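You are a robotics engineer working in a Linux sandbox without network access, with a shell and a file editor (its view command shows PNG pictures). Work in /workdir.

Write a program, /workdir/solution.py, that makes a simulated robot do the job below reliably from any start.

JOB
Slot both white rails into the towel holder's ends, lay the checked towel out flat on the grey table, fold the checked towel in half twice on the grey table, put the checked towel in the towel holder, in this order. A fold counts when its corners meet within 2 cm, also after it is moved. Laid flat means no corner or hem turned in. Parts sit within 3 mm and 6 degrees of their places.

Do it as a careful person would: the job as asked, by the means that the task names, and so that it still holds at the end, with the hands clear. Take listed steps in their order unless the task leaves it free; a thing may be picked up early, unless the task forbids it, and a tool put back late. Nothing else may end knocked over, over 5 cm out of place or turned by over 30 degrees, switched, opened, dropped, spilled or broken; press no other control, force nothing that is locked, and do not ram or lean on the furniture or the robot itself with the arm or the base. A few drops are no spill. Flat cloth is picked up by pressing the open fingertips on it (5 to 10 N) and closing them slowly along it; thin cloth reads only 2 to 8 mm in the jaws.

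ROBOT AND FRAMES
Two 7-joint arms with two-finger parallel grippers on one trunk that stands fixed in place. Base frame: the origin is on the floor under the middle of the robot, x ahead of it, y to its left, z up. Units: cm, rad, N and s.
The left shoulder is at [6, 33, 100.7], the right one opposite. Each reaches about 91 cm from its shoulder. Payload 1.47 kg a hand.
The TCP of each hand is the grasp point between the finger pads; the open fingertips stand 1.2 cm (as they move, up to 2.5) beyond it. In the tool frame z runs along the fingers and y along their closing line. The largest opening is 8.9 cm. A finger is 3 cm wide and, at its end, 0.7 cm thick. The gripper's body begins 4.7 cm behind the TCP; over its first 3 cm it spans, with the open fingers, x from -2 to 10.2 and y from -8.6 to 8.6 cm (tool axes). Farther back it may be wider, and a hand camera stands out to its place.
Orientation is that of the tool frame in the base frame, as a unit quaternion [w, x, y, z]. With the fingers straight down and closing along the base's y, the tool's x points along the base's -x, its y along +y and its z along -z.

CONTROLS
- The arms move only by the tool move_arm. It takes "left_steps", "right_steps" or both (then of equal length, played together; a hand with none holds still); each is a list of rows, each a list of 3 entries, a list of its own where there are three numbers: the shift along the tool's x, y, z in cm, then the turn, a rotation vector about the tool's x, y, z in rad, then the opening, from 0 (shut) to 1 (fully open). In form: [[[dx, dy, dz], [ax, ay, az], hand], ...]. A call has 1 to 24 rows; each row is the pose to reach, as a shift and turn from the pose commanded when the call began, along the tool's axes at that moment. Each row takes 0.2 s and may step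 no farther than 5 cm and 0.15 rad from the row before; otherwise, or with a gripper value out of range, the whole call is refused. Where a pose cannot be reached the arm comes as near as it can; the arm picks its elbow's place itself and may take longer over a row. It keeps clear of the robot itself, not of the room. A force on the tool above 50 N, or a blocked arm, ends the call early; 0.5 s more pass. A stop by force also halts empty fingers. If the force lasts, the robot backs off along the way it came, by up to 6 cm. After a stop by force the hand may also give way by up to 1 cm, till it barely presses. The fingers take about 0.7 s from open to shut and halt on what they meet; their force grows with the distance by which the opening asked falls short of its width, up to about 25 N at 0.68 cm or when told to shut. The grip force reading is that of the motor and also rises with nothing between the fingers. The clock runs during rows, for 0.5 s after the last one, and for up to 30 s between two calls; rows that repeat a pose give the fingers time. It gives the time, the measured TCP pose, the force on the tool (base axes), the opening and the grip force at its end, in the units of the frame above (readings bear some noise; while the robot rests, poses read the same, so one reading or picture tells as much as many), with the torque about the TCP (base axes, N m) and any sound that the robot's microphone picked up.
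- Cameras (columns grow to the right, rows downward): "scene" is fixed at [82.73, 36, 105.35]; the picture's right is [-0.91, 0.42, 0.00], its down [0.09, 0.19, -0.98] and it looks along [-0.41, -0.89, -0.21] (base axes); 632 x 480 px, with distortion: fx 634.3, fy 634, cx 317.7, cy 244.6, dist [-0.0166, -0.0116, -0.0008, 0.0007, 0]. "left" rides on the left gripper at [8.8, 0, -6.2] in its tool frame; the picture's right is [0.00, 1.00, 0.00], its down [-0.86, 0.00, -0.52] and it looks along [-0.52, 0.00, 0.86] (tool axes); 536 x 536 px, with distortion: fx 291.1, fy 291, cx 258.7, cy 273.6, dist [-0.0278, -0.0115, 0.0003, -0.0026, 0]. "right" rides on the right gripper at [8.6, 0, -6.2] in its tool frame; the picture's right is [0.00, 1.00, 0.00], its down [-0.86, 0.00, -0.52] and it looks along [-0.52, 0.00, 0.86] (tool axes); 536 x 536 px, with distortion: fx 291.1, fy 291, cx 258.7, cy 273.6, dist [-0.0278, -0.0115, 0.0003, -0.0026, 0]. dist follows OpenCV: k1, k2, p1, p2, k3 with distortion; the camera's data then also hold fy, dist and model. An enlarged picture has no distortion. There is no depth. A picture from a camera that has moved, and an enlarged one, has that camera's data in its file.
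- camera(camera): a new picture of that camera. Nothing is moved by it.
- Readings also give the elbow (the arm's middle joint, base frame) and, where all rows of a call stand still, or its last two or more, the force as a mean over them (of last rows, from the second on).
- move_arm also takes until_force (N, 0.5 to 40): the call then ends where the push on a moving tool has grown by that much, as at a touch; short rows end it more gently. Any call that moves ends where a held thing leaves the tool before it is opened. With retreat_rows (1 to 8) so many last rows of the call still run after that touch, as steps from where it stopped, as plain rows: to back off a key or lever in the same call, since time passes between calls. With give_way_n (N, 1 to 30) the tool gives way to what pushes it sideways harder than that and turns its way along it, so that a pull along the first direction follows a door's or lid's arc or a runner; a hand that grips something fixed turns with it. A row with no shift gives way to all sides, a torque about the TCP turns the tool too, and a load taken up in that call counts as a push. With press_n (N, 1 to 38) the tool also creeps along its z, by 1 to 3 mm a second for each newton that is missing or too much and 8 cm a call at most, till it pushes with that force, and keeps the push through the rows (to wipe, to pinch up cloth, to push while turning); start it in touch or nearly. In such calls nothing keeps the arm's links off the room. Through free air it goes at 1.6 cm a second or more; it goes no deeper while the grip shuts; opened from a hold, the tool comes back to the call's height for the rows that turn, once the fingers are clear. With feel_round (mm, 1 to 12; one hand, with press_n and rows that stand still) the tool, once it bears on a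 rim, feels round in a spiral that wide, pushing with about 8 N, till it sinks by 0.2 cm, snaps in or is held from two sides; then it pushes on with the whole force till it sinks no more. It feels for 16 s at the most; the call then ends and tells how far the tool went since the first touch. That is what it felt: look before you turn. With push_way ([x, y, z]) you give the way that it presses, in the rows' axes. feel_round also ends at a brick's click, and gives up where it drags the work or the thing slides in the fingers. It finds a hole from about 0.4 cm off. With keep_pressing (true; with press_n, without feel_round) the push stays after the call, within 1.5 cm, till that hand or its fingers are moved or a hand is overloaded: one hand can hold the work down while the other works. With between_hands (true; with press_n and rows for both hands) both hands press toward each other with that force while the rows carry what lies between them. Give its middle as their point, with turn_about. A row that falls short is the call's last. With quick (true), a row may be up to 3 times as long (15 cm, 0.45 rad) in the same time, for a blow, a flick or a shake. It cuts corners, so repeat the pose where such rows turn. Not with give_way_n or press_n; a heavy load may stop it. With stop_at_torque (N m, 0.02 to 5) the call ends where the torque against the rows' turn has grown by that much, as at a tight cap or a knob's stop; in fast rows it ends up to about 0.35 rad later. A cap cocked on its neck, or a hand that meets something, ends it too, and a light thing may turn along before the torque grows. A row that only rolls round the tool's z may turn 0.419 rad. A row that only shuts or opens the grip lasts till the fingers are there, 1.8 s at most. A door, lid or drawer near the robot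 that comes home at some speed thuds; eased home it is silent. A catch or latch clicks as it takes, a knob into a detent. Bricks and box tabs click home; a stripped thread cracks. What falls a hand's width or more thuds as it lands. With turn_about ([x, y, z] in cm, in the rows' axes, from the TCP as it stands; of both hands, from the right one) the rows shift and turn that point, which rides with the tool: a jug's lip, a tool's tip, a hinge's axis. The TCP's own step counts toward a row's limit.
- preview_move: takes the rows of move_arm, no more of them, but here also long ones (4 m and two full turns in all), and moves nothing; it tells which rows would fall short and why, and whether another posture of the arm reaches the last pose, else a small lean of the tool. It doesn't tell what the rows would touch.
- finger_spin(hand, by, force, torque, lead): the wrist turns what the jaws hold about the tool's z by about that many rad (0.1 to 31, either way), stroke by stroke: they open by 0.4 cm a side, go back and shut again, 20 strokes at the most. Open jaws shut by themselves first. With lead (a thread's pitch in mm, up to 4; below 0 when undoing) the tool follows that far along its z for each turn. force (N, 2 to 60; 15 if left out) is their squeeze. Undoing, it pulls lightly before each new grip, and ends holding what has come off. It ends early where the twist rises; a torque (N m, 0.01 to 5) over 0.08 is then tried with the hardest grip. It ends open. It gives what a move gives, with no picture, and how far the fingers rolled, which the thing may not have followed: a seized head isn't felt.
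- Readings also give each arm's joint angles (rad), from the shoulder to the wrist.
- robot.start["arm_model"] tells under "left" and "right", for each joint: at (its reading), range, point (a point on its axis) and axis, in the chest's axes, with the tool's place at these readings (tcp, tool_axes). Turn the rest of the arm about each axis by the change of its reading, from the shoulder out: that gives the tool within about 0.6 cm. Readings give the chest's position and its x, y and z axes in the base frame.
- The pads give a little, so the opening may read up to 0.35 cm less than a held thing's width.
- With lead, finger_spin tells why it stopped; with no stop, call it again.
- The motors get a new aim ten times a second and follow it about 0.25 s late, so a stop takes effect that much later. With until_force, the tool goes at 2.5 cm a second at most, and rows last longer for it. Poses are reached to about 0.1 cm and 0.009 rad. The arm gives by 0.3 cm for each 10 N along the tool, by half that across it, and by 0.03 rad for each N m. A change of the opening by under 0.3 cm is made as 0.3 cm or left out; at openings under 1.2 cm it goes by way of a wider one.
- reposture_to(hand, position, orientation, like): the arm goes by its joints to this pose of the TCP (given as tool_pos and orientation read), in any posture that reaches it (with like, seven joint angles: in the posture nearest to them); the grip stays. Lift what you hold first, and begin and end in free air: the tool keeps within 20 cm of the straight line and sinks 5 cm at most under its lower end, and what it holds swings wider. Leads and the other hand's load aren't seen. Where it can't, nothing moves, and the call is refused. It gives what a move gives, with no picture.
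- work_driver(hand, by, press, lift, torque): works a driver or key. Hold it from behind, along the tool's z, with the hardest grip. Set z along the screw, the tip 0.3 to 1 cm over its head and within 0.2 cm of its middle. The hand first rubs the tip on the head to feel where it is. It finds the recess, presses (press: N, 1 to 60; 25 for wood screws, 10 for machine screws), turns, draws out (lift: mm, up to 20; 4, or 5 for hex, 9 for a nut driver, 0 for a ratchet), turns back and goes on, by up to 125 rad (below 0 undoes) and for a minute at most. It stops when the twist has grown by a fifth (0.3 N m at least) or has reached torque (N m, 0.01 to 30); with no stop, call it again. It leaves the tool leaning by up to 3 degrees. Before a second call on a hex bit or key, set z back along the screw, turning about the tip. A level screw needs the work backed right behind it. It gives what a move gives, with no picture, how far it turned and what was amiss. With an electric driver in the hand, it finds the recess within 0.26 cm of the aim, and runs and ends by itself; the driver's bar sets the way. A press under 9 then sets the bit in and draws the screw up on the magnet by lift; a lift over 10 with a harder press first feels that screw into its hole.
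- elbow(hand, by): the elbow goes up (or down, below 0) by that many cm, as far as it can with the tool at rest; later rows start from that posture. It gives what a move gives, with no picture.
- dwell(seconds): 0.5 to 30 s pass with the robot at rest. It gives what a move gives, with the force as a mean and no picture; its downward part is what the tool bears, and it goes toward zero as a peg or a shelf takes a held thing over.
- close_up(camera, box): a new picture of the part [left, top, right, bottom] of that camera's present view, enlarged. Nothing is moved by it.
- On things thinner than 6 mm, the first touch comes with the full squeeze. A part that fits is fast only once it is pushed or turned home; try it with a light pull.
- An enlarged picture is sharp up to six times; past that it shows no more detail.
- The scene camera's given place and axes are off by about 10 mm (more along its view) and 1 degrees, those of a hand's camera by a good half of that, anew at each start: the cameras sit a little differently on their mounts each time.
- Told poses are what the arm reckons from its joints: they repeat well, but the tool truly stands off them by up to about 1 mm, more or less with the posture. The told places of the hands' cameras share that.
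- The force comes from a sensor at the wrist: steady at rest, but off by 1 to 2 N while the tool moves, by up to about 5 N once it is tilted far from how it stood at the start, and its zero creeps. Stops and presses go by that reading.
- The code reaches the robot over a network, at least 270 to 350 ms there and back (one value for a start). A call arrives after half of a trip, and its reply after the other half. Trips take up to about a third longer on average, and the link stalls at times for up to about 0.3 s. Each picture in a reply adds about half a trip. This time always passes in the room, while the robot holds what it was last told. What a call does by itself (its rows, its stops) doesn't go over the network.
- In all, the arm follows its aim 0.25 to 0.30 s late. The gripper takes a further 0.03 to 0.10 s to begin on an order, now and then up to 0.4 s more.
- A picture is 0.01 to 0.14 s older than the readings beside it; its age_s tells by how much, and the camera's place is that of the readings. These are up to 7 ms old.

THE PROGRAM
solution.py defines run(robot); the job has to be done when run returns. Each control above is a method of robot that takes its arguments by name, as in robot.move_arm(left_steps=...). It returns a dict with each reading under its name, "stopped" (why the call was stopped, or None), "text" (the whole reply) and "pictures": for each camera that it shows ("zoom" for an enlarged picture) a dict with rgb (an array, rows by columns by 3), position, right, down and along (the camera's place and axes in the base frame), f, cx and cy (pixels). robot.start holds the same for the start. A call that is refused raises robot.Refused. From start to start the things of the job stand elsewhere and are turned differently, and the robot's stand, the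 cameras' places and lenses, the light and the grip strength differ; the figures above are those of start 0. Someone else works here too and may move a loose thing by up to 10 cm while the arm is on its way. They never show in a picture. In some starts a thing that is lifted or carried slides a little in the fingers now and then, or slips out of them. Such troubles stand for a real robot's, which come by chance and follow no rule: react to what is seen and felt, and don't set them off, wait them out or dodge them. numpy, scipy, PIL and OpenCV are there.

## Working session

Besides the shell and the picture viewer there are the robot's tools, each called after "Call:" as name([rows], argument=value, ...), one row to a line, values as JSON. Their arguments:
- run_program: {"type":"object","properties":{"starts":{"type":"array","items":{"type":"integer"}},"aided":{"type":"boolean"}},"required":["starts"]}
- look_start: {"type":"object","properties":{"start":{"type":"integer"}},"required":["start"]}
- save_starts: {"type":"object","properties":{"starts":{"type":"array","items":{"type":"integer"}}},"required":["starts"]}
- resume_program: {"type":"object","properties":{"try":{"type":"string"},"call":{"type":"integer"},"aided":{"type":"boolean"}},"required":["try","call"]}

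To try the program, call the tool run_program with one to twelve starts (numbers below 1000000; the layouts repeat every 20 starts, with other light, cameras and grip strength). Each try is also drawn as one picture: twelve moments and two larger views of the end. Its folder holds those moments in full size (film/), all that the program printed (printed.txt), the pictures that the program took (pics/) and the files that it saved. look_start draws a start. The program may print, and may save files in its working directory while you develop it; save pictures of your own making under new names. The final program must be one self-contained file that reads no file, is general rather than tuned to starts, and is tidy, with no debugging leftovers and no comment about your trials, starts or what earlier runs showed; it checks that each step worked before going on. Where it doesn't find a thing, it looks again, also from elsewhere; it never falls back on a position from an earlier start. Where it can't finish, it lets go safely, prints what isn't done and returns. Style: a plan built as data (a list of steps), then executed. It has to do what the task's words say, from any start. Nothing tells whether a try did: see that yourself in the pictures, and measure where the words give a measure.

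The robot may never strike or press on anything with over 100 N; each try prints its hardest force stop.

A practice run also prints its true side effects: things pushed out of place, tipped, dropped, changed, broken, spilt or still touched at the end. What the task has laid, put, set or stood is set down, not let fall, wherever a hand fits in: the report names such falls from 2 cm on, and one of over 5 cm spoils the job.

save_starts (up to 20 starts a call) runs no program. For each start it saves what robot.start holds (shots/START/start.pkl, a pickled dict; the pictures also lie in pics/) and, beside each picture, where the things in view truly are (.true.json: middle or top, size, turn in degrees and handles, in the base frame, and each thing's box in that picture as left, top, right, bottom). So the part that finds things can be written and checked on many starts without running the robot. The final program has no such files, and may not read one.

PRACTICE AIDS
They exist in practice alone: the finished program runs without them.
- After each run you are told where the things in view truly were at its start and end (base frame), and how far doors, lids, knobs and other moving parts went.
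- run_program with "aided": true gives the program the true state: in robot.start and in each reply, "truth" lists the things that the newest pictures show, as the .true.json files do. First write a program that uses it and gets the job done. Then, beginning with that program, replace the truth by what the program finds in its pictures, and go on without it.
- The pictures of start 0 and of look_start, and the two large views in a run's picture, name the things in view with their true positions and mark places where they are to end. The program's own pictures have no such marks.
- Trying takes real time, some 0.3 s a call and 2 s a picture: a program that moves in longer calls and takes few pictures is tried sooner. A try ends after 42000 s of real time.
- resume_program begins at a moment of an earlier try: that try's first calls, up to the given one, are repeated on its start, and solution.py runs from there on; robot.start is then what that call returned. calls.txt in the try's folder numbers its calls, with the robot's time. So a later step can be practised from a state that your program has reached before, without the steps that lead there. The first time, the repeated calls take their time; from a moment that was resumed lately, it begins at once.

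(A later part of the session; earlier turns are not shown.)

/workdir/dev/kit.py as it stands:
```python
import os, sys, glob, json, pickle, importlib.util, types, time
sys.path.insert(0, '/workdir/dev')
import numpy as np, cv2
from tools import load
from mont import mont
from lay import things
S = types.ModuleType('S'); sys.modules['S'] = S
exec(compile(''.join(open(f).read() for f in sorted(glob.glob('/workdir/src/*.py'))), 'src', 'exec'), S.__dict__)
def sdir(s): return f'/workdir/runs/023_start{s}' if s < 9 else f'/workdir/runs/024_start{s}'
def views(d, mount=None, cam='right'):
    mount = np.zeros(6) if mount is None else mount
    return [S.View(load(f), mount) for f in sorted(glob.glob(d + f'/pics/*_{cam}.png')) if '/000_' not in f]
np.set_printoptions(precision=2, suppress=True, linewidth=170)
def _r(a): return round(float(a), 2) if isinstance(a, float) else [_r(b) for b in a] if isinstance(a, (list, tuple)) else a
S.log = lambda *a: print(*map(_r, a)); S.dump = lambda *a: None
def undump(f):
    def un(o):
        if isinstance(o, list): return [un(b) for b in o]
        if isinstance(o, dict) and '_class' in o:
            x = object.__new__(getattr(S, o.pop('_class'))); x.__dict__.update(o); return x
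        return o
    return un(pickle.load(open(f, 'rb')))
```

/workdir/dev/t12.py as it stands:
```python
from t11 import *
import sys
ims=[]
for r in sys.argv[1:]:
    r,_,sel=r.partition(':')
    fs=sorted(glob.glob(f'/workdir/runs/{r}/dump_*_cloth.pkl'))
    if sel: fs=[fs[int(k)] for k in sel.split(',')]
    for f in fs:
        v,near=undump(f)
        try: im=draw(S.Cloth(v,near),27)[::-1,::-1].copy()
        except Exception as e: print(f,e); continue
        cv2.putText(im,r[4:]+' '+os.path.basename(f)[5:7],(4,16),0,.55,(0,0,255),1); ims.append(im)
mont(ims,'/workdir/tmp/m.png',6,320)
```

```bash
cd /workdir && python3 dev/c4.py 078 081; for d in runs/081_*; do echo == $d; grep -E "^(STEP|TROUBLE|remedy)" $d/log.txt | awk '{printf "%s | ", $0} END {print ""}' | sed -e 's/STEP //g' -e 's/take the hands aside[^|]*| calibrate[^|]*| //' | cut -c1-1500; done
```

```text
078_start221 half: 0-3 [ 0.1 -0.6] 1-2 [ 0.1 -0.4] z [0.3 0.2 0.1 0.1] x [-17.   16.6  17.  -16.4] ('0.46', '33.89', '23.95')
     221 pinch  ['0.45'] 'right
     221 pinch  ['0.63'] 'left'
078_start227 half: 0-3 [-0.  -0.5] 1-2 [ 0.1 -0.1] z [0.4 0.3 0.1 0.2] x [-17.   16.7  16.8 -16.5] ('0.48', '33.84', '23.76')
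     227 pinch  ['0.57'] 'right
     227 pinch  ['0.46'] 'left'
078_start227 see that the second fo ids [1 2 0 3] along [  0.1 -14.4  -0.  -21.7] across [ 0.7 -5.1  1.2  7.9] z [0.1 0.1 0.3 0.5] max 21.8 sides [23.4 21.6 24.5 15.1] ('1.82', '25.25', '23.12')
078_start228 half: 0-3 [ 0.1 -0.5] 1-2 [ 0.2 -0.2] z [0.2 0.2 0.1 0.1] x [-17.1  16.7  16.9 -16.6] ('0.51', '33.9', '24.03')
     228 pinch  ['0.52'] 'right
     228 pinch  ['0.52'] 'left'
078_start228 see that the second fo ids [1 2 3 0] along [-0.2 -0.2 -0.7  0. ] across [-0.8 -0.1  0.  -0.4] z [0.1 0.2 0.2 0.6] max 1.1 sides [23.5 16.8 23.5 17.1] ('0.69', '24.0', '17.34')
078_start228 slide the folded towel ids [1 2 3 0] along [-0.2 -0.2 -0.8 -0.1] across [-0.8 -0.1  0.1 -0.4] z [0.1 0.2 0.2 0.6] max 1.1 sides [23.7 17.1 23.5 16.7] ('0.7', '23.91', '17.3')
     228 scoop  ['0.72'] 
078_start228 see that it lies folde ids [1 2 3 0] along [-0.4 -0.8 -1.  -0.2] across [-1.2 -0.3 -0.4 -1.1] z [0.9 0.9 1.1 1.3] max 1.1 sides [25.  17.6 23.4 17. ] ('0.58', '25.45', '18.09')
078_start230 half: 0-3 [-0.2 -2.6] 1-2 [ 3.5 -2.7] z [0.2 0.1 0.1 0.1] x [-18.   15.3  18.  -15.3] ('2.12', '35.88', '25.14')
     230 pinch  ['0.81'] 'right
     230 pinch  ['0.36'] 'left'
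     230 pinch  ['0.36'] 'left'
     230 pinch  ['0.59'] 'left'
078_start231 half: 0-3 [ 0.1 -0.8] 1-2 [ 0.3 -0.5] z [0.2 0.2 0.1 0.1] x [-17.1  16.5  16.9 -16.3] ('1.31', '34.29', '23.73')
     231 pinch  ['0.45'] 'right
     231 pinch  ['0.4'] 'left'
078_start235 half: 0-3 [-0.1 -0.2] 1-2 [-0.1 -0.2] z [0.2 0.1 0.2 1.2] x [-16.8  16.6  16.8 -16.6] ('0.66', '33.81', '23.83')
     235 pinch  ['0.53'] 'right
     235 pinch  ['0.72'] 'left'
078_start235 see that the second fo ids [2 1 0 3] along [ 0.3 -0.1 -0.5 -0.1] across [-0.8 -0.1  0.1 -0.8] z [0.1 0.5 0.6 1.4] max 1.3 sides [23.2 16.7 22.8 17. ] ('0.62', '23.79', '17.2')
078_start235 slide the folded towel ids [2 1 0 3] along [ 0.3 -0.1 -0.6 -0.1] across [-0.7 -0.   0.1 -0.7] z [0.1 0.5 0.6 1.4] max 1.4 sides [23.1 16.6 23.3 16.9] ('0.52', '23.79', '17.2')
     235 scoop  ['0.89'] 
078_start235 see that it lies folde ids [2 1 0 3] along [-0.4 -0.9 -1.  -0.7] across [-0.8 -0.2 -0.3 -1.1] z [0.9 1.5 1.6 2.3] max 1.5 sides [22.8 16.4 23.8 17.2] ('0.77', '24.76', '17.4')
081_start242 half: 0-3 [-0.2 -0.2] 1-2 [ 0.1 -0.1] z [0.4 0.3 0.1 0.3] x [-16.8  16.6  16.7 -16.7] ('0.36', '33.99', '23.84')
     242 pinch  ['0.46'] 'right
081_start242 half: 0-3 [-0.2 -0.2] 1-2 [0.1 0.1] z [0.4 0.3 0.1 0.3] x [-16.6  16.6  16.5 -16.5] ('1.08', '33.18', '24.77')
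081_start243 half: 0-3 [-0.2 -0.8] 1-2 [ 0.1 -0.4] z [0.3 0.2 0.1 0.1] x [-17.1  16.6  17.  -16.4] ('0.45', '33.82', '23.94')
     243 pinch  ['0.59'] 'right
     243 pinch  ['0.59'] 'left'
081_start243 see that the second fo ids [1 2 3 0] along [-0.3 -0.3 -0.9 -0.2] across [-1.2 -0.3  0.  -0.5] z [0.1 0.3 0.5 0.6] max 1.4 sides [23.5 16.5 23.7 17.3] ('0.77', '23.94', '17.36')
081_start243 slide the folded towel ids [1 2 3 0] along [-0.4 -0.3 -0.9 -0.2] across [-1.  -0.2  0.1 -0.4] z [0.1 0.3 0.5 0.6] max 1.3 sides [23.7 17.3 23.5 16.5] ('0.8', '24.0', '17.43')
     243 scoop  ['1.36'] 
081_start243 half: 0-3 [ 0.5 -0.5] 1-2 [-1.9  1.9] z [1.3 4.5 5.6 1.1] x [-5.3  6.   4.1 -4.8] ('4.84', '32.52', '19.74')
081_start244 half: 0-3 [-0.  -0.4] 1-2 [-0.1 -0.2] z [0.6 0.3 0.2 0.2] x [-17.   16.7  17.  -16.7] ('0.42', '33.99', '23.86')
     244 pinch  ['0.56'] 'right
     244 pinch  ['0.45'] 'left'
     244 pinch  ['1.29'] 'left'
081_start244 see that the second fo ids [1 2 3 0] along [  0.6 -11.2 -21.3  -0.6] across [-0.6 -2.3  7.7  1.1] z [0.1 0.1 0.1 0.3] max 22.1 sides [25.1 22.  24.9 15.9] ('3.3', '26.6', '23.55')
081_start245 half: 0-3 [-0.1  0.2] 1-2 [ 0.1 -0.2] z [0.8 0.3 0.1 0.1] x [-16.7  16.7  16.8 -16.8] ('0.45', '33.91', '23.84')
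     245 pinch  ['0.33'] 'right
081_start245 half: 0-3 [-0.   0.1] 1-2 [ 0.  -0.2] z [0.8 0.3 0.1 0.1] x [-16.7  16.6  16.8 -16.8] ('0.85', '33.61', '24.43')
     245 pinch  ['0.33'] 'right
081_start247 half: 0-3 [-0.2 -0.5] 1-2 [ 0.4 -0.4] z [0.4 0.8 0.1 0.1] x [-17.   16.5  16.9 -16.5] ('0.73', '33.96', '24.01')
     247 pinch  ['0.53'] 'right
     247 pinch  ['0.71'] 'left'
081_start247 see that the second fo ids [1 2 3 0] along [ 0.2 -0.1 -0.6 -0.3] across [-0.9  0.2  0.1 -0.7] z [0.1 0.1 0.3 1.1] max 1.3 sides [23.5 16.6 23.7 17.3] ('0.63', '24.01', '17.58')
081_start247 slide the folded towel ids [1 2 3 0] along [ 0.2 -0.1 -0.8 -0.4] across [-0.9  0.2  0.1 -0.7] z [0.1 0.1 0.3 1.1] max 1.4 sides [23.7 17.6 23.5 16.2] ('0.96', '24.06', '18.63')
081_start247 see that the second fo ids [1 2 3 0] along [ 0.2 -0.1 -0.8 -0.4] across [-0.9  0.2  0.1 -0.7] z [0.1 0.1 0.3 1.1] max 1.4 sides [23.7 17.6 23.5 16.3] ('0.96', '24.11', '18.62')
081_start250 half: 0-3 [-0.3 -0.8] 1-2 [ 0.4 -0.4] z [0.5 0.2 0.1 0.1] x [-17.1  16.6  17.  -16.4] ('0.62', '34.16', '23.96')
     250 pinch  ['0.44'] 'right
     250 pinch  ['0.8'] 'left'
081_start250 see that the second fo ids [1 2 3 0] along [ 0.1 -0.2 -0.6 -0.6] across [-1.2  0.3  0.3 -0.1] z [0.1 0.1 0.4 0.7] max 1.7 sides [23.4 16.7 23.3 17.1] ('0.33', '23.81', '17.14')
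081_start250 slide the folded towel ids [1 2 3 0] along [ 0.4 -0.1 -0.5 -0.4] across [-1.3  0.2  0.2 -0.1] z [0.1 0.1 0.4 0.7] max 1.8 sides [23.1 17.1 23.4 16.6] ('0.35', '23.91', '17.25')
     250 scoop  ['0.84'] 
081_start250 see that it lies folde ids [2 1 3 0] along [-0.6  0.5 -0.8 -0.8] across [ 0.2 -1.7  0.2 -0.2] z [0.9 1.1 1.2 1.5] max 2.3 sides [22.7 17.1 22.8 17.6] ('0.85', '24.29', '18.24')
== runs/081_start240
find the rails 25.8 | slot the first rail 33.0 | slot the second rail 75.1 | find room on the table 123.3 | take the towel by a corner 131.3 | take the opposite corner 159.7 | take it by a hem 196.2 | lay it down by that hem 244.8 | lay the towel flat 271.2 | remedy failed Slipped('stopped in row 9 (right hand): the held thing left the tool; the commanded pose is now the measured one') | TROUBLE Trouble("the towel's far hem does not lie open") | take the towel by a corner 361.6 | take the opposite corner 383.6 | take it by a hem 419.6 | TROUBLE Trouble('no corner lies next to the held one') | take the towel by a corner 467.4 | take the opposite corner 488.2 | TROUBLE Trouble('the towel does not hang from a corner') | take the towel by a corner 550.3 | take the opposite corner 577.6 | take it by a hem 618.3 | TROUBLE Trouble('no corner lies next to the held one') | 
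== runs/081_start241
find the rails 26.6 | slot the first rail 33.5 | slot the second rail 75.5 | find room on the table 119.1 | take the towel by a corner 126.2 | take the opposite corner 152.3 | take it by a hem 190.8 | TROUBLE Trouble('no corner lies next to the held one') | take the towel by a corner 236.5 | take the opposite corner 289.2 | TROUBLE Trouble('the left hand had no true corner') | take the towel by a corner 384.1 | take the opposite corner 406.8 | take it by a hem 465.6 | TROUBLE Trouble('no corner lies next to the held one') | take the towel by a corner 510.9 | take the opposite corner 567.1 | take it by a hem 603.3 | lay it down by that hem 654.1 | 
== runs/081_start242
find the rails 29.2 | slot the first rail 34.7 | slot the second rail 76.8 | find room on the table 119.7 | take the towel by a corner 127.3 | take the opposite corner 153.2 | take it by a hem 198.9 | lay it down by that hem 249.4 | lay the towel flat 274.0 | pinch its middle 413.5 | fold it in half 429.0 | see that the first fold meets 458.7 | pinch its new middle 465.9 | TROUBLE Missed('the jaws do not catch the lower layer') | see that the first fold meets 502.9 | TROUBLE Trouble("the towel's corners do not meet") | lay the towel flat 516.1 | TROUBLE Trouble("the towel's far hem does not lie open") | take the towel by a corner 528.8 | take the opposite corner 555.7 | TROUBLE Trouble('the left hand had no true corner') | 
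== runs/081_start243
find the rails 30.5 | slot the first rail 35.1 | slot the second rail 76.9 | find room on the table 118.5 | take the towel by a corner 127.2 | take the opposite corner 147.9 | take it by a hem 200.7 | lay it down by that hem 245.6 | lay the towel flat 269.7 | pinch its middle 370.1 | fold it in half 393.2 | see that the first fold meets 429.8 | pinch its new middle 436.3 | fold it in half again 472.1 | look at the holder again 506.6 | see that the second fold meets 509.2 | slide the folded towel up to the holder 517.2 | gather its closed edge 536.4 | draw it into the holder 550.5 | see that it lies folded in the holder 567.4 | TROUBLE Trouble("the towel's corners do not meet") | take the towel by a corner 578.4 | take the opposite corner 659.0 | take it by a hem 699.3 | lay it down by that hem 767.0 | 
== runs/081_start244
find the rails 25.9 | slot the first rail 33.4 | slot the second rail 79.6 | TROUBLE Slipped('stopped in row 4 (right hand): the held thing left the tool; the commanded pose is now the measured one') | find the rails 114.7 | slot the first rail 119.5 | slot the second rail 119.5 | find room on the table 164.0 | take the towel by a corner 172.3 | take the opposite corner 199.9 | take it by a hem 236.2 | lay it down by that hem 284.8 | lay the towel flat 309.9 | pinch its middle 447.1 | fold it in half 465.4 | see that the first fold meets 499.5 | pinch its new middle 506.1 | fold it in half again 556.2 | look at the holder again 594.5 | see that the second fold meets 598.5 | TROUBLE Trouble("the towel's corners do not meet") | take the towel by a corner 612.6 | take the opposite corner 639.1 | take it by a hem 701.1 | TROUBLE Trouble('no corner lies next to the held one') | 
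== runs/081_start245
find the rails 26.0 | slot the first rail 33.2 | slot the second rail 74.5 | find room on the table 123.5 | take the towel by a corner 130.5 | take the opposite corner 158.1 | take it by a hem 201.3 | lay it down by that hem 274.0 | lay the towel flat 296.9 | pinch its middle 426.6 | fold it in half 446.6 | see that the first fold meets 477.9 | pinch its new middle 485.4 | TROUBLE Missed('the jaws do not catch the lower layer') | see that the first fold meets 521.7 | pinch its new middle 529.0 | TROUBLE Missed('the jaws do not catch the lower layer') | lay the towel flat 569.4 | TROUBLE Trouble("the towel's far hem does not lie open") | take the towel by a corner 583.3 | take the opposite corner 611.8 | TROUBLE Trouble('the towel does not hang from a corner') | 
== runs/081_start246
find the rails 28.3 | slot the first rail 33.9 | TROUBLE Slipped('stopped in row 18 (right hand): the held thing left the tool; the commanded pose is now the measured one') | find the rails 64.7 | slot the first rail 68.0 | slot the second rail 110.0 | find room on the table 184.3 | take the towel by a corner 191.9 | take the opposite corner 216.0 | take it by a hem 252.9 | TROUBLE Trouble('no corner lies next to the held one') | take the towel by a corner 297.4 | take the opposite corner 324.9 | take it by a hem 410.1 | lay it down by that hem 488.9 | lay the towel flat 513.0 | TROUBLE Trouble("the towel's far hem does not lie open") | take the towel by a corner 531.9 | take the opposite corner 558.3 | take it by a hem 619.2 | TROUBLE Slipped('stopped in row 3 (right hand): the held thing left the tool; the commanded pose is now the measured one') | 
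== runs/081_start247
find the rails 32.4 | slot the first rail 36.3 | slot the second rail 79.7 | find room on the table 126.1 | take the towel by a corner 135.3 | take the opposite corner 167.6 | take it by a hem 229.2 | lay it down by that hem 275.5 | lay the towel flat 300.3 | remedy failed Missed('a pinch caught too little cloth or too much') | remedy failed Missed('the hem was out of reach') | pinch its middle 633.8 | fold it in half 652.6 | see that the first fold meets 690.5 | pinch its new middle 697.4 | fold it in half again 729.5 | look at the holder again 762.7 | see that the second fold meets 766.2 | slide the folded towel up to the holder 775.9 | TROUBLE Trouble("the towel's corners do not meet") | see that the second fold meets 804.7 | TROUBLE Trouble("the towel's corners do not meet") | 
== runs/081_start249
find the rails 29.6 | slot the first rail 35.4 | slot the second rail 79.7 | find room on the table 122.9 | take the towel by a corner 130.7 | take the opposite corner 156.3 | take it by a hem 197.4 | lay it down by that hem 246.8 | lay the towel flat 271.5 | TROUBLE Trouble("the towel's far hem does not lie open") | take the towel by a corner 439.6 | take the opposite corner 463.9 | take it by a hem 504.0 | lay it down by that hem 553.4 | lay the towel flat 579.5 | TROUBLE Trouble("the towel's far hem does not lie open") | take the towel by a corner 597.5 | take the opposite corner 623.8 | take it by a hem 661.7 | lay it down by that hem 713.9 | 
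== runs/081_start250
find the rails 25.4 | slot the first rail 32.7 | slot the second rail 74.0 | find room on the table 120.8 | take the towel by a corner 128.1 | take the opposite corner 153.9 | take it by a hem 216.0 | lay it down by that hem 262.1 | lay the towel flat 285.4 | pinch its middle 418.9 | fold it in half 438.2 | see that the first fold meets 469.9 | pinch its new middle 477.6 | fold it in half again 502.8 | look at the holder again 537.3 | see that the second fold meets 541.1 | slide the folded towel up to the holder 548.4 | gather its closed edge 568.2 | draw it into the holder 583.0 | see that it lies folded in the holder 600.7 | take the hands clear 606.1 | 
== runs/081_start252
find the rails 27.9 | slot the first rail 35.6 | TROUBLE Trouble('the rail does not go into its slot') | find the rails 131.8 | slot the first rail 135.9 | TROUBLE Trouble('the rail does not go into its slot') | find the rails 236.4 | slot the first rail 240.5 | TROUBLE Trouble('the rail does not go into its slot') | find the rails 335.8 | slot the first rail 340.0 | TROUBLE Trouble('the rail does not go into its slot') | find the rails 436.3 | slot the first rail 439.9 | slot the second rail 500.4 | find room on the table 567.3 | take the towel by a corner 574.8 | take the opposite corner 606.3 | take it by a hem 643.6 | lay it down by that hem 697.1 | 
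== runs/081_start253
find the rails 29.5 | slot the first rail 34.3 | slot the second rail 75.2 | find room on the table 116.4 | take the towel by a corner 124.3 | take the opposite corner 151.3 | take it by a hem 211.2 | lay it down by that hem 257.3 | lay the towel flat 279.3 | pinch its middle 388.1 | fold it in half 407.2 | TROUBLE Trouble('stopped in row 1 (left hand): the arm was blocked (arm near the other arm); the commanded pose is now the measured one') | take the towel by a corner 434.8 | take the opposite corner 474.0 | TROUBLE OutOfReach('right hand out of reach, approached as far as the arm can: row 1 (row 1: the arm would meet the other arm; short by 2.8 cm and 0.0 rad)') | take the towel by a corner 531.9 | take the opposite corner 558.5 | TROUBLE Trouble('the towel does not hang from a corner') | 
```

```bash
cd /workdir && sed -n '/take the towel by a corner/,$p' runs/081_start241/log.txt | cut -c1-230 | grep -v "^spot" | head -130; cat dev/t11.py
```

```text
STEP take the towel by a corner 126.2
cloth [ 47.21 -20.66] 291.35 [0.8, 1.9, 1.9, 1.9]
REPOSTURE right 134.0 [ 21.13 -66.1  107.94] [0.66, -1.25, -0.85, 1.99, -0.92, 2.04, -0.21]
   -> 136.1 [ 20.98 -66.04 107.97] [-0.27, -0.53, -0.66, 2.09, -0.32, 1.49, -0.83]
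grip left 1.92 [ 56.26 -14.72] 1.93 2.49
pinch [['left', array([ 56.36, -14.89,  74.16]), 0.53, 7.4, array([ 0.  , -0.01])]]
STEP take the opposite corner 152.3
  moved 157.8 [['left', array([ 31.24, -24.64, 131.41]), 0.25]]
  moved 166.2 [['left', array([ 32.13, -32.16, 131.19]), 0.25]]
  moved 171.3 [['left', array([ 49.57,   2.57, 101.87]), 0.25]]
   TRUTH [[-8.1, -17.8, 1.1], [-1.1, -0.2, 0.8], [7.0, 14.8, 26.8], [2.4, 3.2, 2.2]] [ 42.05 -10.35] 0.26 103.2 pairs [23.4 31.1 18.9 27.6 44.2  5.1]
tail [ 33.93 -28.21] 0.34 34.64
grip right 0.91 [ 35.47 -24.03] 3.18 3.92
pinch [['right', array([ 35.7 , -23.95,  74.19]), 0.65, 6.8, array([0.01, 0.01])]]
STEP take it by a hem 190.8
  moved 194.1 [['left', array([ 43.09,  -6.32, 106.  ]), 0.25], ['right', array([ 42.96, -28.7 , 105.56]), 0.19]]
  moved 202.0 [['left', array([ 42.97,   8.37, 106.05]), 0.25], ['right', array([ 42.94, -43.56, 106.  ]), 0.19]]
taut 51.93 [ 0.2 -2.3 -0.7] [-0.1  2.1 -0.6]
  moved 204.5 [['left', array([ 52.05,   8.92, 103.94]), 0.25], ['right', array([ 52.1 , -42.08, 103.93]), 0.19]]
  moved 208.2 [['left', array([28.97,  8.7 , 85.09]), 0.25], ['right', array([ 28.79, -42.03,  85.12]), 0.19]]
  moved 210.5 [['left', array([29.96,  6.49, 85.01]), 0.25], ['right', array([ 27.98, -28.7 ,  76.1 ]), 0.19]]
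   TRUTH [[-4.9, -22.4, 0.1], [8.8, -7.2, 0.1], [-1.9, 23.2, 9.8], [-1.9, 6.4, 0.1]] [ 31.33 -14.75] 0.34 86.4 pairs [29.  33.7 20.4 19.3 46.6 17.4]
flaps [[array([-0.6, -9.1]), 1.93], [array([-8.7, 13.7]), 2.49], [array([ 0.4, -1.2]), 2.69]]
TROUBLE Trouble('no corner lies next to the held one')
  moved 229.9 [['left', array([39.84, -7.51, 76.61]), 0.25]]
STEP take the towel by a corner 236.5
cloth [ 32.69 -19.46] 511.13 [1.0, 1.9, 2.8, 2.9]
grip left 2.19 [30.65 -4.88] 2.6 2.34
pinch [['left', array([30.77, -5.03, 74.83]), 1.05, 7.6, array([-0., -0.])]]
cloth [ 33.4  -19.09] 520.07 [0.7, 1.9, 2.4, 2.7]
grip left 2.76 [32.9  -4.73] 0.96 0.77
pinch [['left', array([32.94, -4.95, 74.91]), 0.4, 6.4, array([-0.  , -0.01])]]
STEP take the opposite corner 289.2
  moved 294.3 [['left', array([ 30.98, -24.52, 131.2 ]), 0.4]]
  moved 302.7 [['left', array([ 32.13, -32.13, 130.87]), 0.4]]
  moved 307.8 [['left', array([ 49.67,   2.5 , 101.93]), 0.4]]
   TRUTH [[-5.9, -7.6, 0.1], [-0.7, -9.7, 0.1], [6.0, 7.0, 13.7], [0.7, 10.2, 15.8]] [44.33 -4.52] 0.17 103.1 pairs [24.6 22.6  5.6  6.5 23.2 25.4]
tail [ 33.83 -13.46] 1.22 22.63
grip right 3.45 [ 38.34 -12.48] 1.41 2.41
pinch [['right', array([ 38.55, -12.34,  74.49]), 0.87, 7.8, array([ 0.01, -0.  ])]]
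   TRUTH [[-7.5, -7.6, 0.1], [-0.1, -9.0, 0.1], [6.4, 6.6, 13.7], [1.2, 10.0, 15.7]] [43.85 -4.35] 0.17 103.2 pairs [25.1 21.8  7.4  6.4 24.1 24.7]
tail [ 42.99 -16.99] 1.13 20.72
grip right 5.41 [ 45.   -13.03] 2.28 2.36
pinch [['right', array([ 45.11, -12.86,  74.23]), 0.37, 7.1, array([0.01, 0.01])]]
  moved 347.3 [['right', array([ 45.03, -12.88,  91.97]), 0.37]]
TROUBLE Trouble('the left hand had no true corner')
  moved 358.2 [['right', array([ 36.13,  -6.5 , 131.24]), 0.31]]
  moved 367.6 [['right', array([ 22.01, -17.61, 129.95]), 0.31]]
  moved 375.4 [['right', array([ 67.03, -17.53,  76.55]), 0.31]]
STEP take the towel by a corner 384.1
cloth [ 52.29 -17.98] 421.91 [1.1, 1.2, 1.6, 2.2]
grip left 1.01 [ 37.9  -23.39] 2.16 0.79
pinch [['left', array([ 38.09, -23.44,  74.18]), 0.31, 7.1, array([ 0., -0.])]]
STEP take the opposite corner 406.8
  moved 411.9 [['left', array([ 31.23, -24.4 , 131.19]), 0.28]]
  moved 420.5 [['left', array([ 32.1 , -32.14, 130.8 ]), 0.31]]
  moved 425.6 [['left', array([ 49.92,   2.37, 101.91]), 0.28]]
   TRUTH [[4.9, -1.1, 1.3], [-6.6, -12.4, 0.1], [-1.0, 6.0, 0.1], [2.6, 7.6, 26.5]] [47.98 -3.17] 0.17 104.4 pairs [26.8 19.2 16.2 26.7  9.3 34.4]
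tail [ 34.57 -16.41] 0.77 24.35
grip right 1.98 [ 37.41 -12.76] 2.85 3.86
pinch [['right', array([ 37.58, -12.78,  74.44]), 0.78, 7.0, array([ 0., -0.])]]
   TRUTH [[5.6, -0.6, 1.4], [-7.1, -13.2, 0.2], [-1.2, 6.0, 0.1], [2.8, 7.9, 26.5]] [47.85 -3.45] 0.18 104.4 pairs [26.7 20.  17.9 26.8  9.6 35.1]
tail [ 33.96 -16.74] 0.53 24.98
grip right 3.08 [ 38.54 -15.97] 1.37 2.42
pinch [['right', array([ 38.7 , -16.01,  74.29]), 0.53, 6.6, array([0., 0.])]]
STEP take it by a hem 465.6
  moved 469.2 [['left', array([ 43.08,  -6.17, 106.01]), 0.28], ['right', array([ 43.05, -28.92, 105.68]), 0.25]]
  moved 474.7 [['left', array([ 42.93,   3.49, 106.02]), 0.28], ['right', array([ 43.03, -38.74, 105.82]), 0.25]]
taut 42.23 [ 0.  -3.4 -0.6] [0.  3.5 0. ]
  moved 477.4 [['left', array([ 52.04,  -0.75, 103.92]), 0.28], ['right', array([ 51.93, -42.11, 104.06]), 0.25]]
  moved 481.1 [['left', array([29.02, -0.68, 84.97]), 0.28], ['right', array([ 29.05, -42.11,  84.94]), 0.25]]
  moved 484.8 [['left', array([29.98,  6.42, 85.01]), 0.28], ['right', array([ 27.97, -28.76,  75.96]), 0.25]]
   TRUTH [[10.3, -4.6, 0.3], [-11.8, -16.5, 0.1], [4.8, -1.4, 0.1], [-3.4, 22.4, 9.6]] [ 34.07 -14.03] 0.31 87.5 pairs [31.7 22.4 25.1 26.9  6.4 40.9]
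flaps [[array([ 1.5, -1.3]), 0.52], [array([-19.1, -15. ]), 1.12], [array([-22.2, -12.8]), 2.19]]
TROUBLE Trouble('no corner lies next to the held one')
  moved 504.3 [['left', array([39.84, -7.52, 76.48]), 0.31]]
STEP take the towel by a corner 510.9
cloth [ 32.83 -15.7 ] 488.92 [0.6, 0.7, 0.8, 1.3]
grip left 1.35 [43.07 -5.29] 1.88 2.3
pinch [['left', array([43.14, -5.42, 74.29]), 0.15, 7.7, array([ 0.  , -0.01])]]
cloth [ 33.54 -15.41] 476.61 [0.7, 0.9, 1.0, 1.8]
grip left 1.58 [ 41.   -19.43] 2.08 3.86
pinch [['left', array([ 41.09, -19.7 ,  74.12]), 0.37, 6.8, array([ 0.01, -0.01])]]
STEP take the opposite corner 567.1
  moved 572.1 [['left', array([ 31.44, -24.78, 131.1 ]), 0.31]]
  moved 581.0 [['left', array([ 32.11, -32.21, 130.8 ]), 0.31]]
  moved 586.1 [['left', array([ 49.88,   2.48, 102.05]), 0.31]]
   TRUTH [[5.3, 13.3, 27.4], [8.1, 12.2, 0.1], [-10.7, -24.8, 1.5], [-2.6, -0.8, 0.1]] [45.12 -8.62] 0.28 103.5 pairs [31.7 41.5 27.5 25.4 48.8 16.8]
tail [ 35.05 -34.32] 1.22 39.75
grip right 2.58 [ 33.3  -29.81] 3.86 4.44
pinch [['right', array([ 33.56, -29.78,  74.09]), 0.25, 13.1, array([ 0.01, -0.  ])]]
STEP take it by a hem 603.3
  moved 606.6 [['left', array([ 42.95,  -6.29, 105.92]), 0.31], ['right', array([ 43.01, -29.05, 105.6 ]), 0.25]]
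  moved 614.5 [['left', array([ 42.92,   8.39, 105.95]), 0.31], ['right', array([ 42.98, -43.59, 106.07]), 0.25]]
taut 51.97 [ 0.2 -1.4 -0.2] [ 0.3  1.4 -0.6]
  moved 617.1 [['left', array([ 52.02,   8.95, 103.97]), 0.31], ['right', array([ 52.04, -42.11, 103.9 ]), 0.25]]
  moved 620.8 [['left', array([28.98,  8.98, 84.99]), 0.31], ['right', array([ 28.89, -42.04,  85.04]), 0.25]]
  moved 623.1 [['left', array([30.01,  6.37, 84.95]), 0.31], ['right', array([ 27.93, -28.67,  76.01]), 0.25]]
   TRUTH [[-5.2, 22.8, 10.3], [8.7, 8.2, 0.4], [-5.2, -18.1, 3.9], [1.8, -13.0, 0.1]] [ 35.82 -14.32] 0.38 86.5 pairs [37.9 30.  22.5  9.5 41.4 22.3]
flaps [[array([ 1.2, 11.6]), 0.37], [array([ -4.3, -12.7]), 2.31], [array([-21.4, -10.9]), 3.68]]
grip right 0.97 [40.46 -8.4 ] 2.55 1.59
pinch [['right', array([40.57, -8.3 , 74.11]), 0.31, 6.9, array([0.01, 0.  ])]]
  moved 651.8 [['left', array([ 43.09,  -6.23, 105.92]), 0.31], ['right', array([ 43.01, -28.95, 105.76]), 0.25]]
  moved 654.1 [['left', array([ 42.96,  -3.99, 105.96]), 0.31], ['right', array([ 43.02, -31.17, 105.76]), 0.25]]
taut 27.18 [-0.2 -3.2 -0.4] [ 0.2  2.6 -0.2]
STEP lay it down by that hem 654.1
  moved 656.4 [['left', array([ 42.01,  -4.53, 122.2 ]), 0.31], ['right', array([ 41.96, -30.7 , 122.12]), 0.25]]
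  moved 666.3 [['left', array([ 67.98,  -4.45, 121.01]), 0.31], ['right', array([ 68.02, -30.63, 120.5 ]), 0.25]]
  moved 673.8 [['left', array([34.04, -4.44, 75.97]), 0.31], ['right', array([ 34.09, -30.73,  76.14]), 0.25]]
from kit import *
def draw(c,half=18,sc=1):
    ch=c.chart; t=c.tones; g=np.exp(t[...,2])*170; im=np.stack([g/np.exp(t[...,1]),g,g*np.exp(t[...,0])],-1).clip(0,255).astype(np.uint8).copy()
    P=lambda p:tuple(np.int32(ch.pixel(p)).tolist())
    cv2.polylines(im,[np.int32(ch.pixel(c.outline))],True,(255,0,0),1)
    for k in c.corners():
        col=(0,0,255) if k.flaw<1.2 else (255,0,255) if k.flaw<2.2 else (60,60,60)
        for e in k.edges: cv2.line(im,P(k.tip),P(k.tip+3*e),col,1)
        cv2.putText(im,'%.1f'%k.flaw,P(k.tip-2*k.inward),0,.45,col,1)
    x,y=P(c.centre); h=int(half/ch.cell); im=cv2.copyMakeBorder(im,h,h,h,h,0)
    return im[y:y+2*h,x:x+2*h].copy()
if __name__=='__main__':
  ims=[];tb=[]
  for s in list(range(12))+list(range(13,20)):
    v=views(sdir(s))[-1]; T=things(s); t=time.time(); c=S.Cloth(v,(50,-10)); ks=c.corners()
    true=np.array(T['checked towel']['own_corners'][2][:2])
    H=T['towel holder']; tab=S.Table([v],c.centre,S.holder_at(H['centre'],np.radians(H['yaw']+90)))
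    print(s,[round(k.flaw,1) for k in ks[:3]],ks[0].tip-true,'edge',tab.edge-(T['grey table_top']['top'][0]-39),round(time.time()-t,1))
    ims.append(draw(c))
    im=np.stack([np.clip(tab._to_anything*25,0,255),np.clip(tab._to_anything*25,0,255),np.clip(tab._to_tall*25,0,255)],-1).astype(np.uint8); tb.append(im)
  mont(ims[:5]+tb,'/workdir/tmp/m.png',8,230)
```

```bash
cd /workdir/dev && python3 t12.py 081_start241 && echo ok
```

```text
ok
```

View /workdir/tmp/m.png

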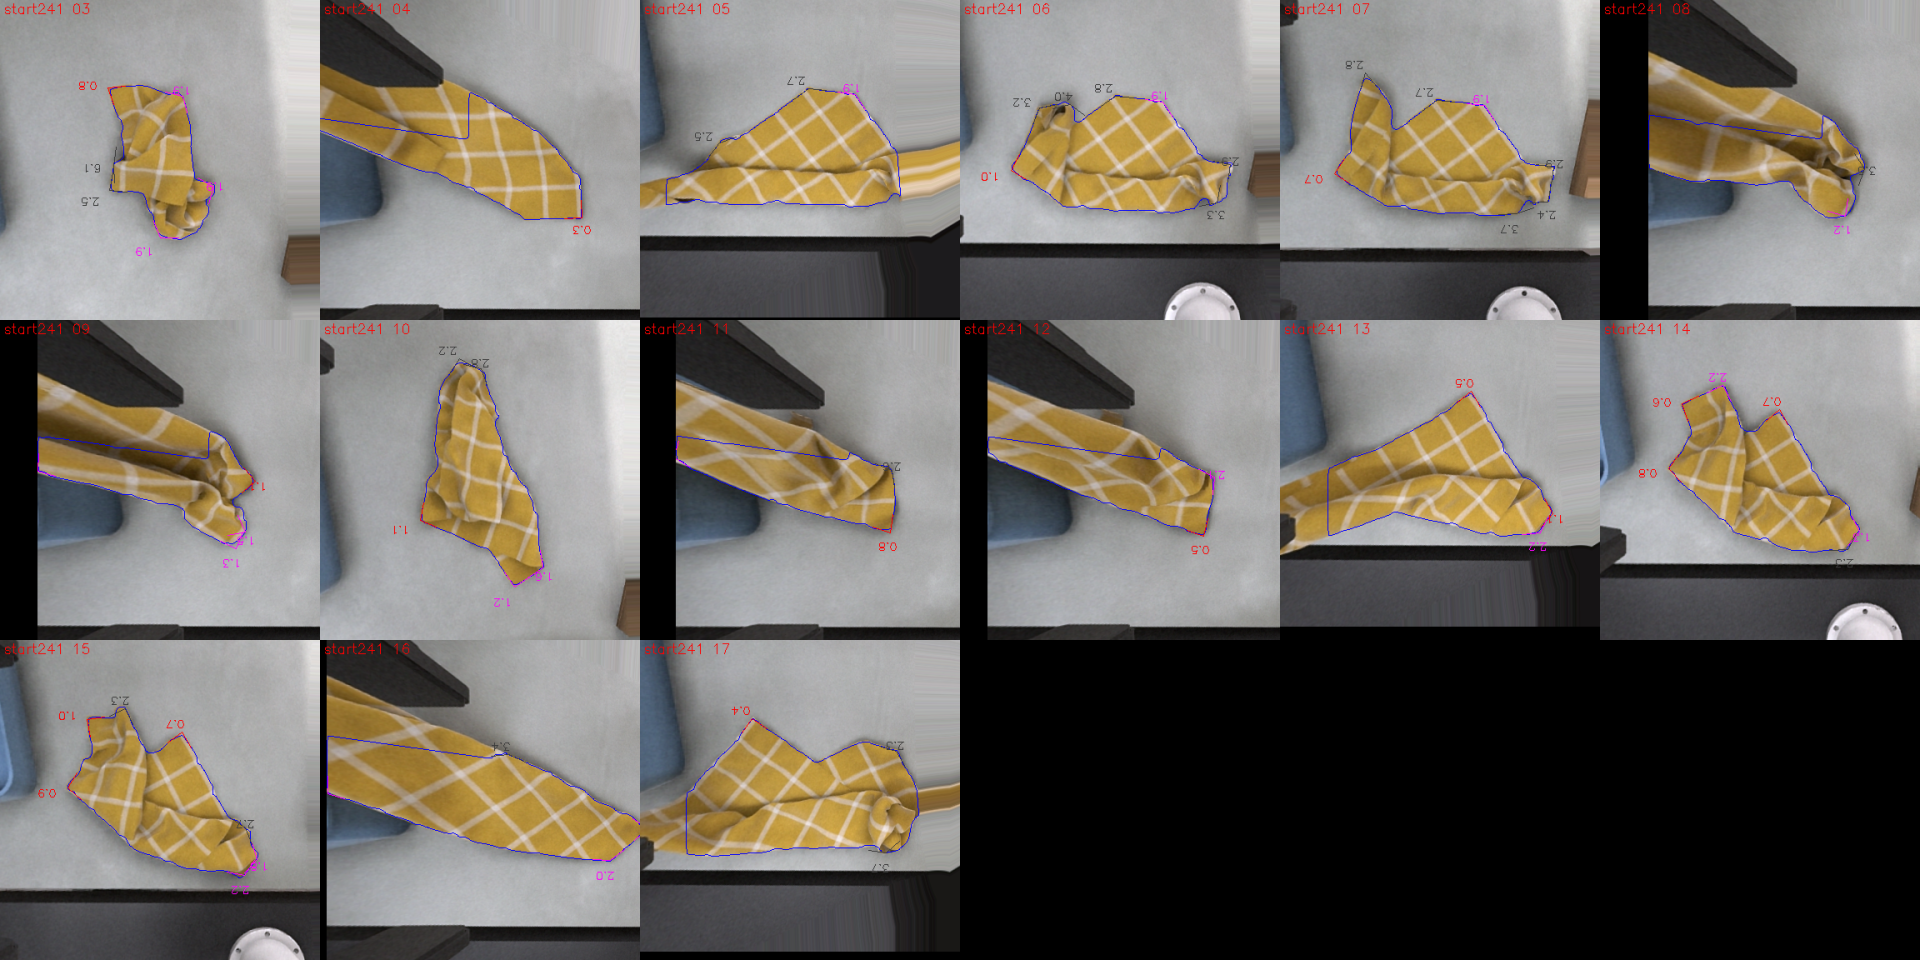

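```bash
cd /workdir && for s in 240 246; do echo == $s; sed -n '/take the towel by a corner/,$p' runs/081_start$s/log.txt | grep -v -E "^spot|moved|REPOST|   ->" | cut -c1-200 ; done; cd dev && python3 t12.py 081_start240 081_start246 && echo ok
```

```text
== 240
STEP take the towel by a corner 131.3
cloth [ 57.22 -15.39] 292.31 [0.8, 1.7, 1.8, 2.0]
grip left 1.91 [66.22 -9.39] 1.92 2.49
pinch [['left', array([66.46, -9.52, 74.23]), 0.51, 7.2, array([ 0.05, -0.11])]]
STEP take the opposite corner 159.7
   TRUTH [[-3.9, -22.6, 0.3], [-2.5, -1.7, 0.1], [3.5, 13.0, 27.0], [2.8, 11.4, 0.1]] [54.85 -0.77] 0.29 103.6 pairs [34.6 31.2 20.9 27.  45.1 14.1]
tail [ 53.51 -24.98] 1.48 35.55
grip right 3.24 [ 51.56 -20.69] 3.93 3.84
pinch [['right', array([ 51.83, -20.69,  74.23]), 0.25, 7.0, array([0.01, 0.  ])]]
STEP take it by a hem 196.2
taut 51.67 [ 0.6 -3.6 -0.5] [-0.6  3.8 -0.7]
   TRUTH [[-6.9, -21.4, 0.3], [-1.8, -10.0, 0.2], [-6.4, 22.5, 10.0], [14.9, 8.9, 0.2]] [42.95 -8.  ] 0.43 86.6 pairs [37.3 34.3 12.5 27.1 45.  25.2]
flaps [[array([ 6.6, 11.2]), 0.34], [array([ -7.8, -10.4]), 3.41]]
grip right 0.9 [54.19 -1.42] 2.57 1.64
pinch [['right', array([54.3 , -1.3 , 74.15]), 0.36, 7.1, array([0., 0.])]]
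taut 29.93 [ 0.1 -2.1 -0.5] [-0.1  2.  -0.2]
STEP lay it down by that hem 244.8
STEP lay the towel flat 271.2
cloth [ 49.35 -12.1 ] 1152.81 [0.2, 0.5, 0.6, 0.6]
   TRUTH [[14.4, -16.8, 0.5], [11.7, 16.4, 0.1], [-14.8, 16.2, 0.1], [-11.2, -15.6, 0.3]] [ 53.53 -11.15] 0.73 77.0 pairs [25.6 26.5 33.3 32.  44.1 39.4]
flat? [34.02 33.09 35.4  32.84] 0.71 [0.64, 0.05, 0.22, 0.34] [ 65.62   4.76  31.6    4.17  32.49 -28.91  67.88 -27.99]
hem? [ 67.7  -27.86] 0.23 0.15 26.85 33.25
relay [ 66.8  -11.29] 0.06 {'left': 1.7, 'right': 1.7} -7.25
pinch [['left', array([62.02,  3.25, 74.14]), 0.47, 7.1, array([ 0.  , -0.01])], ['right', array([ 63.71, -26.44,  74.11]), 0.21, 7.0, array([ 0.01, -0.  ])]]
remedy failed Slipped('stopped in row 9 (right hand): the held thing left the tool; the commanded pose is now the measured one')
cloth [ 49.04 -10.02] 1483.29 [0.3, 0.4, 0.5, 1.8]
   TRUTH [[25.1, -14.1, 0.4], [19.4, 15.6, 0.1], [-22.6, 16.0, 0.0], [-21.9, -17.4, 0.1]] [49.7  -9.27] 0.92 77.4 pairs [47.1 42.  30.2 33.4 56.4 52.9]
flat? [43.59 34.25 46.79 31.39] 1.47 [0.14, 0.96, 0.76, 1.47] [ 69.54   6.    25.97   6.93  27.55 -27.28  74.28 -25.02]
hem? [ 74.74 -23.38] 0.34 0.65 27.3 31.24
TROUBLE Trouble("the towel's far hem does not lie open")
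STEP take the towel by a corner 361.6
cloth [ 49.05 -10.  ] 1482.23 [0.4, 0.4, 0.5, 1.9]
grip left 1.71 [29.94  5.06] 1.51 0.77
pinch [['left', array([30.03,  4.94, 74.12]), 0.25, 8.0, array([ 0., -0.])]]
STEP take the opposite corner 383.6
   TRUTH [[-8.5, -18.7, 0.1], [1.4, -3.5, 0.1], [7.2, 12.3, 26.6], [-0.0, 10.0, 0.1]] [52.65 -0.28] 0.23 103.3 pairs [29.9 31.4 18.1 27.6 43.7 13.6]
tail [ 43.73 -19.01] 0.4 33.03
grip right 1.01 [ 42.84 -14.68] 3.74 3.93
pinch [['right', array([ 42.94, -14.68,  74.21]), 0.25, 8.2, array([0.  , 0.01])]]
STEP take it by a hem 419.6
taut 51.93 [ 0.6 -2.  -0.4] [-0.8  1.9 -0.3]
   TRUTH [[-4.1, -18.3, 2.6], [2.6, -7.6, 0.1], [-2.8, 23.1, 9.5], [4.3, 2.7, 0.9]] [40.5  -8.72] 0.25 86.2 pairs [22.7 32.6 12.9 23.2 42.  10.5]
flaps [[array([-6.4, -3. ]), 2.61], [array([-19.1, -12.9]), 2.65], [array([-7.4,  5.4]), 2.67], [array([-7.9, -9.7]), 5.83], [array([-19.5,  -2.8]), 8.22]]
TROUBLE Trouble('no corner lies next to the held one')
STEP take the towel by a corner 467.4
cloth [ 41.13 -10.71] 367.83 [1.8, 2.4, 2.4, 2.5]
grip left 3.69 [40.67  0.67] 2.53 1.99
pinch [['left', array([40.85,  0.49, 74.73]), 0.4, 8.5, array([ 0.  , -0.01])]]
STEP take the opposite corner 488.2
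   TRUTH [[-7.1, -10.5, 0.1], [1.5, 2.7, 4.5], [3.6, 2.5, 15.4], [1.9, 5.2, 18.3]] [60.58  6.58] 0.1 103.7 pairs [25.7 11.1 16.4  4.3 22.8 14. ]
tail [54.3  -4.73] 2.69 15.66
TROUBLE Trouble('the towel does not hang from a corner')
STEP take the towel by a corner 550.3
cloth [69.36 -9.78] 321.97 [0.6, 2.0, 2.2, 2.3]
grip left 1.01 [55.52 -6.7 ] 2.4 2.34
pinch [['left', array([55.79, -6.91, 74.27]), 0.51, 6.2, array([ 0.01, -0.01])]]
STEP take the opposite corner 577.6
   TRUTH [[-1.8, 9.9, 26.7], [6.2, 11.1, 10.5], [-0.3, -16.1, 0.3], [-3.9, -4.9, 0.1]] [59.15  0.8 ] 0.21 103.5 pairs [30.5 29.8 18.1 11.8 37.1 21.6]
tail [ 58.68 -15.08] 0.24 25.17
grip right 0.96 [ 58.43 -10.6 ] 3.58 3.91
pinch [['right', array([ 58.52, -10.55,  74.13]), 0.44, 7.8, array([0.  , 0.01])]]
STEP take it by a hem 618.3
taut 50.95 [ 0.6 -3.5 -0.3] [-0.5  3.6 -0.3]
   TRUTH [[-7.1, 21.5, 9.4], [3.5, 9.3, 0.2], [-4.9, -18.6, 1.8], [8.4, -12.3, 0.1]] [42.38 -8.32] 0.24 86.4 pairs [38.3 29.2 18.6 14.8 40.9 22.1]
flaps [[array([-2.1, -9.6]), 1.18], [array([-18.5, -12.7]), 3.2], [array([-6. , 12.3]), 3.34]]
TROUBLE Trouble('no corner lies next to the held one')
== 246
STEP take the towel by a corner 191.9
cloth [ 47.42 -10.52] 294.04 [0.9, 1.6, 2.0, 2.1]
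grip left 2.0 [56.44 -4.46] 1.93 2.49
pinch [['left', array([56.5 , -4.63, 74.22]), 0.36, 8.2, array([ 0., -0.])]]
STEP take the opposite corner 216.0
   TRUTH [[-10.5, -17.3, 0.4], [-5.2, -2.8, 1.0], [6.9, 14.2, 27.1], [8.9, 5.9, 1.7]] [44.12  2.2 ] 0.22 103.5 pairs [30.3 33.4 15.4 26.8 44.8 16.6]
tail [ 33.63 -15.28] 0.7 34.4
grip right 1.56 [ 38.25 -14.34] 4.55 4.89
pinch [['right', array([ 38.47, -14.2 ,  74.19]), 0.24, 5.8, array([0.  , 0.01])]]
STEP take it by a hem 252.9
taut 51.92 [-0.4 -2.4 -0.1] [-0.2  2.7 -1.3]
   TRUTH [[-3.9, -17.3, 0.1], [5.5, -9.7, 0.1], [-1.9, 25.0, 10.0], [0.3, 2.0, 0.2]] [31.2 -3.2] 0.33 86.5 pairs [19.8 36.8 12.1 25.1 43.5 12.8]
flaps [[array([-3.7, -8. ]), 0.38], [array([-21.9, -16.3]), 2.97], [array([-23. ,  -3.4]), 8.98], [array([-6.2,  1.9]), 9.26]]
TROUBLE Trouble('no corner lies next to the held one')
STEP take the towel by a corner 297.4
cloth [28.42  0.57] 561.83 [1.0, 1.1, 1.1, 2.7]
grip left 2.27 [29.22 21.77] 2.98 2.37
pinch [['left', array([29.37, 21.73, 74.22]), 0.43, 7.3, array([ 0.01, -0.  ])]]
STEP take the opposite corner 324.9
   TRUTH [[-7.3, -6.8, 0.1], [-5.0, -6.8, 1.9], [5.4, 12.6, 26.8], [7.0, 1.0, 4.6]] [45.43  3.95] 0.18 103.8 pairs [16.9 33.2  2.9 25.1 35.4 14.6]
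tail [45.81 -8.65] 1.33 23.58
grip right 2.81 [42.85 -6.02] 4.41 5.0
pinch [['right', array([42.99, -5.88, 74.39]), 0.89, 7.8, array([0.01, 0.01])]]
   TRUTH [[-7.8, -6.8, 0.1], [-4.9, -6.8, 1.0], [5.5, 12.5, 26.8], [7.3, 1.1, 4.6]] [45.32  4.  ] 0.18 103.8 pairs [17.6 33.9  3.  25.  35.5 15. ]
tail [46.28 -8.75] 1.01 23.58
grip right 3.66 [46.61 -4.63] 2.64 3.14
pinch [['right', array([46.74, -4.52, 74.32]), 0.72, 7.3, array([0.  , 0.01])]]
   TRUTH [[-8.8, -6.4, 0.1], [-3.7, -6.1, 1.5], [5.4, 12.4, 26.8], [6.9, 0.1, 4.6]] [45.35  4.1 ] 0.18 103.8 pairs [17.6 32.6  5.3 25.4 35.6 12.7]
tail [46.86 -8.04] 0.76 22.77
grip right 8.08 [43.8  -3.67] 4.33 4.79
pinch [['right', array([43.92, -3.56, 74.5 ]), 1.08, 7.2, array([0.  , 0.01])]]
STEP take it by a hem 410.1
taut 41.55 [-0.6 -2.5 -0.3] [-0.4  2.4 -1.4]
   TRUTH [[-3.1, -15.9, 0.1], [-3.6, -13.6, 0.5], [2.0, 22.7, 9.7], [4.8, 6.9, 0.1]] [27.33 -0.98] 0.25 86.7 pairs [24.1 37.9  2.4 18.7 40.1 22.2]
flaps [[array([-5. ,  8.7]), 1.48], [array([-11.7, -13.9]), 1.74], [array([-19.6,   2.9]), 5.92], [array([-15.3, -15.7]), 6.18], [array([-20.1,   1.2]), 6.53]]
grip right 3.59 [33.31  2.74] 2.32 2.16
pinch [['right', array([33.34,  2.94, 74.32]), 0.16, 8.2, array([0., 0.])]]
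   TRUTH [[-3.1, -16.2, 0.1], [-3.8, -13.4, 0.4], [1.7, 22.6, 9.7], [5.2, 7.0, 0.1]] [27.65 -0.85] 0.26 86.7 pairs [24.7 37.6  2.8 18.6 40.2 22.4]
flaps [[array([ -9.4, -13.4]), 0.97], [array([-4. ,  9.7]), 1.22], [array([-18.4, -16.5]), 6.32], [array([-22.4,  -6.8]), 9.55]]
grip right 5.68 [35.12  7.46] 3.46 3.14
   TRUTH [[-3.0, -16.2, 0.1], [-3.6, -13.6, 0.4], [1.4, 22.8, 9.1], [5.4, 7.0, 0.1]] [27.55 -0.75] 0.26 86.2 pairs [24.7 37.8  2.8 18.7 40.4 22.4]
flaps [[array([ -9.4, -13.3]), 0.96], [array([-4. ,  9.7]), 1.22], [array([-13.5, -14.9]), 6.06], [array([-18.4, -16.5]), 6.21], [array([-22.4,  -6.9]), 11.24]]
grip right 9.67 [33.33  4.37] 2.3 1.99
pinch [['right', array([33.31,  4.58, 74.36]), 0.43, 5.4, array([-0.,  0.])]]
taut 26.26 [-0.5 -3.  -0.6] [-0.5  2.9 -1.4]
STEP lay it down by that hem 488.9
STEP lay the towel flat 513.0
cloth [32.57 -8.39] 450.51 [0.6, 2.6, 2.6, 2.8]
   TRUTH [[11.7, -9.7, 1.6], [6.2, -1.9, 0.1], [-7.0, 17.6, 0.1], [-10.8, -5.8, 0.4]] [37.52 -7.65] 0.29 78.9 pairs [22.9 23.5  9.7 23.7 33.1 17.4]
flat? [34.18 11.58 18.66 28.84] 6.05 [4.12, 0.9, 0.77, 0.17] [ 53.42 -16.34  28.22   6.75  18.93  -0.17  24.62 -17.94]
hem? [ 49.55 -17.64] 0.59 0.39 11.55 17.33
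TROUBLE Trouble("the towel's far hem does not lie open")
STEP take the towel by a corner 531.9
cloth [32.05 -8.2 ] 466.34 [0.6, 2.4, 2.8, 3.0]
grip left 1.48 [ 45.84 -16.25] 1.66 3.86
pinch [['left', array([ 46.01, -16.37,  74.19]), 0.4, 7.7, array([ 0.01, -0.  ])]]
STEP take the opposite corner 558.3
   TRUTH [[5.0, 13.7, 26.7], [3.9, 10.6, 0.7], [-10.4, -21.7, 1.9], [1.7, -2.5, 0.2]] [46.95  2.33] 0.23 103.4 pairs [31.2 35.3 26.2 22.8 45.9 13.3]
tail [ 37.38 -19.64] 2.03 36.64
grip right 4.36 [ 37.87 -14.27] 3.29 3.56
pinch [['right', array([ 38.07, -14.24,  74.3 ]), 0.68, 6.9, array([ 0.01, -0.  ])]]
   TRUTH [[4.9, 14.0, 26.7], [3.7, 10.4, 0.2], [-10.2, -21.2, 0.8], [1.6, -3.3, 0.2]] [47.    1.95] 0.23 103.4 pairs [31.8 34.4 26.8 21.4 46.2 13.8]
tail [ 37.21 -19.69] 2.0 36.77
grip right 6.86 [ 40.05 -15.17] 2.33 2.7
pinch [['right', array([ 40.27, -15.11,  74.24]), 0.48, 6.1, array([0., 0.])]]
STEP take it by a hem 619.2
TROUBLE Slipped('stopped in row 3 (right hand): the held thing left the tool; the commanded pose is now the measured one')
ok
```

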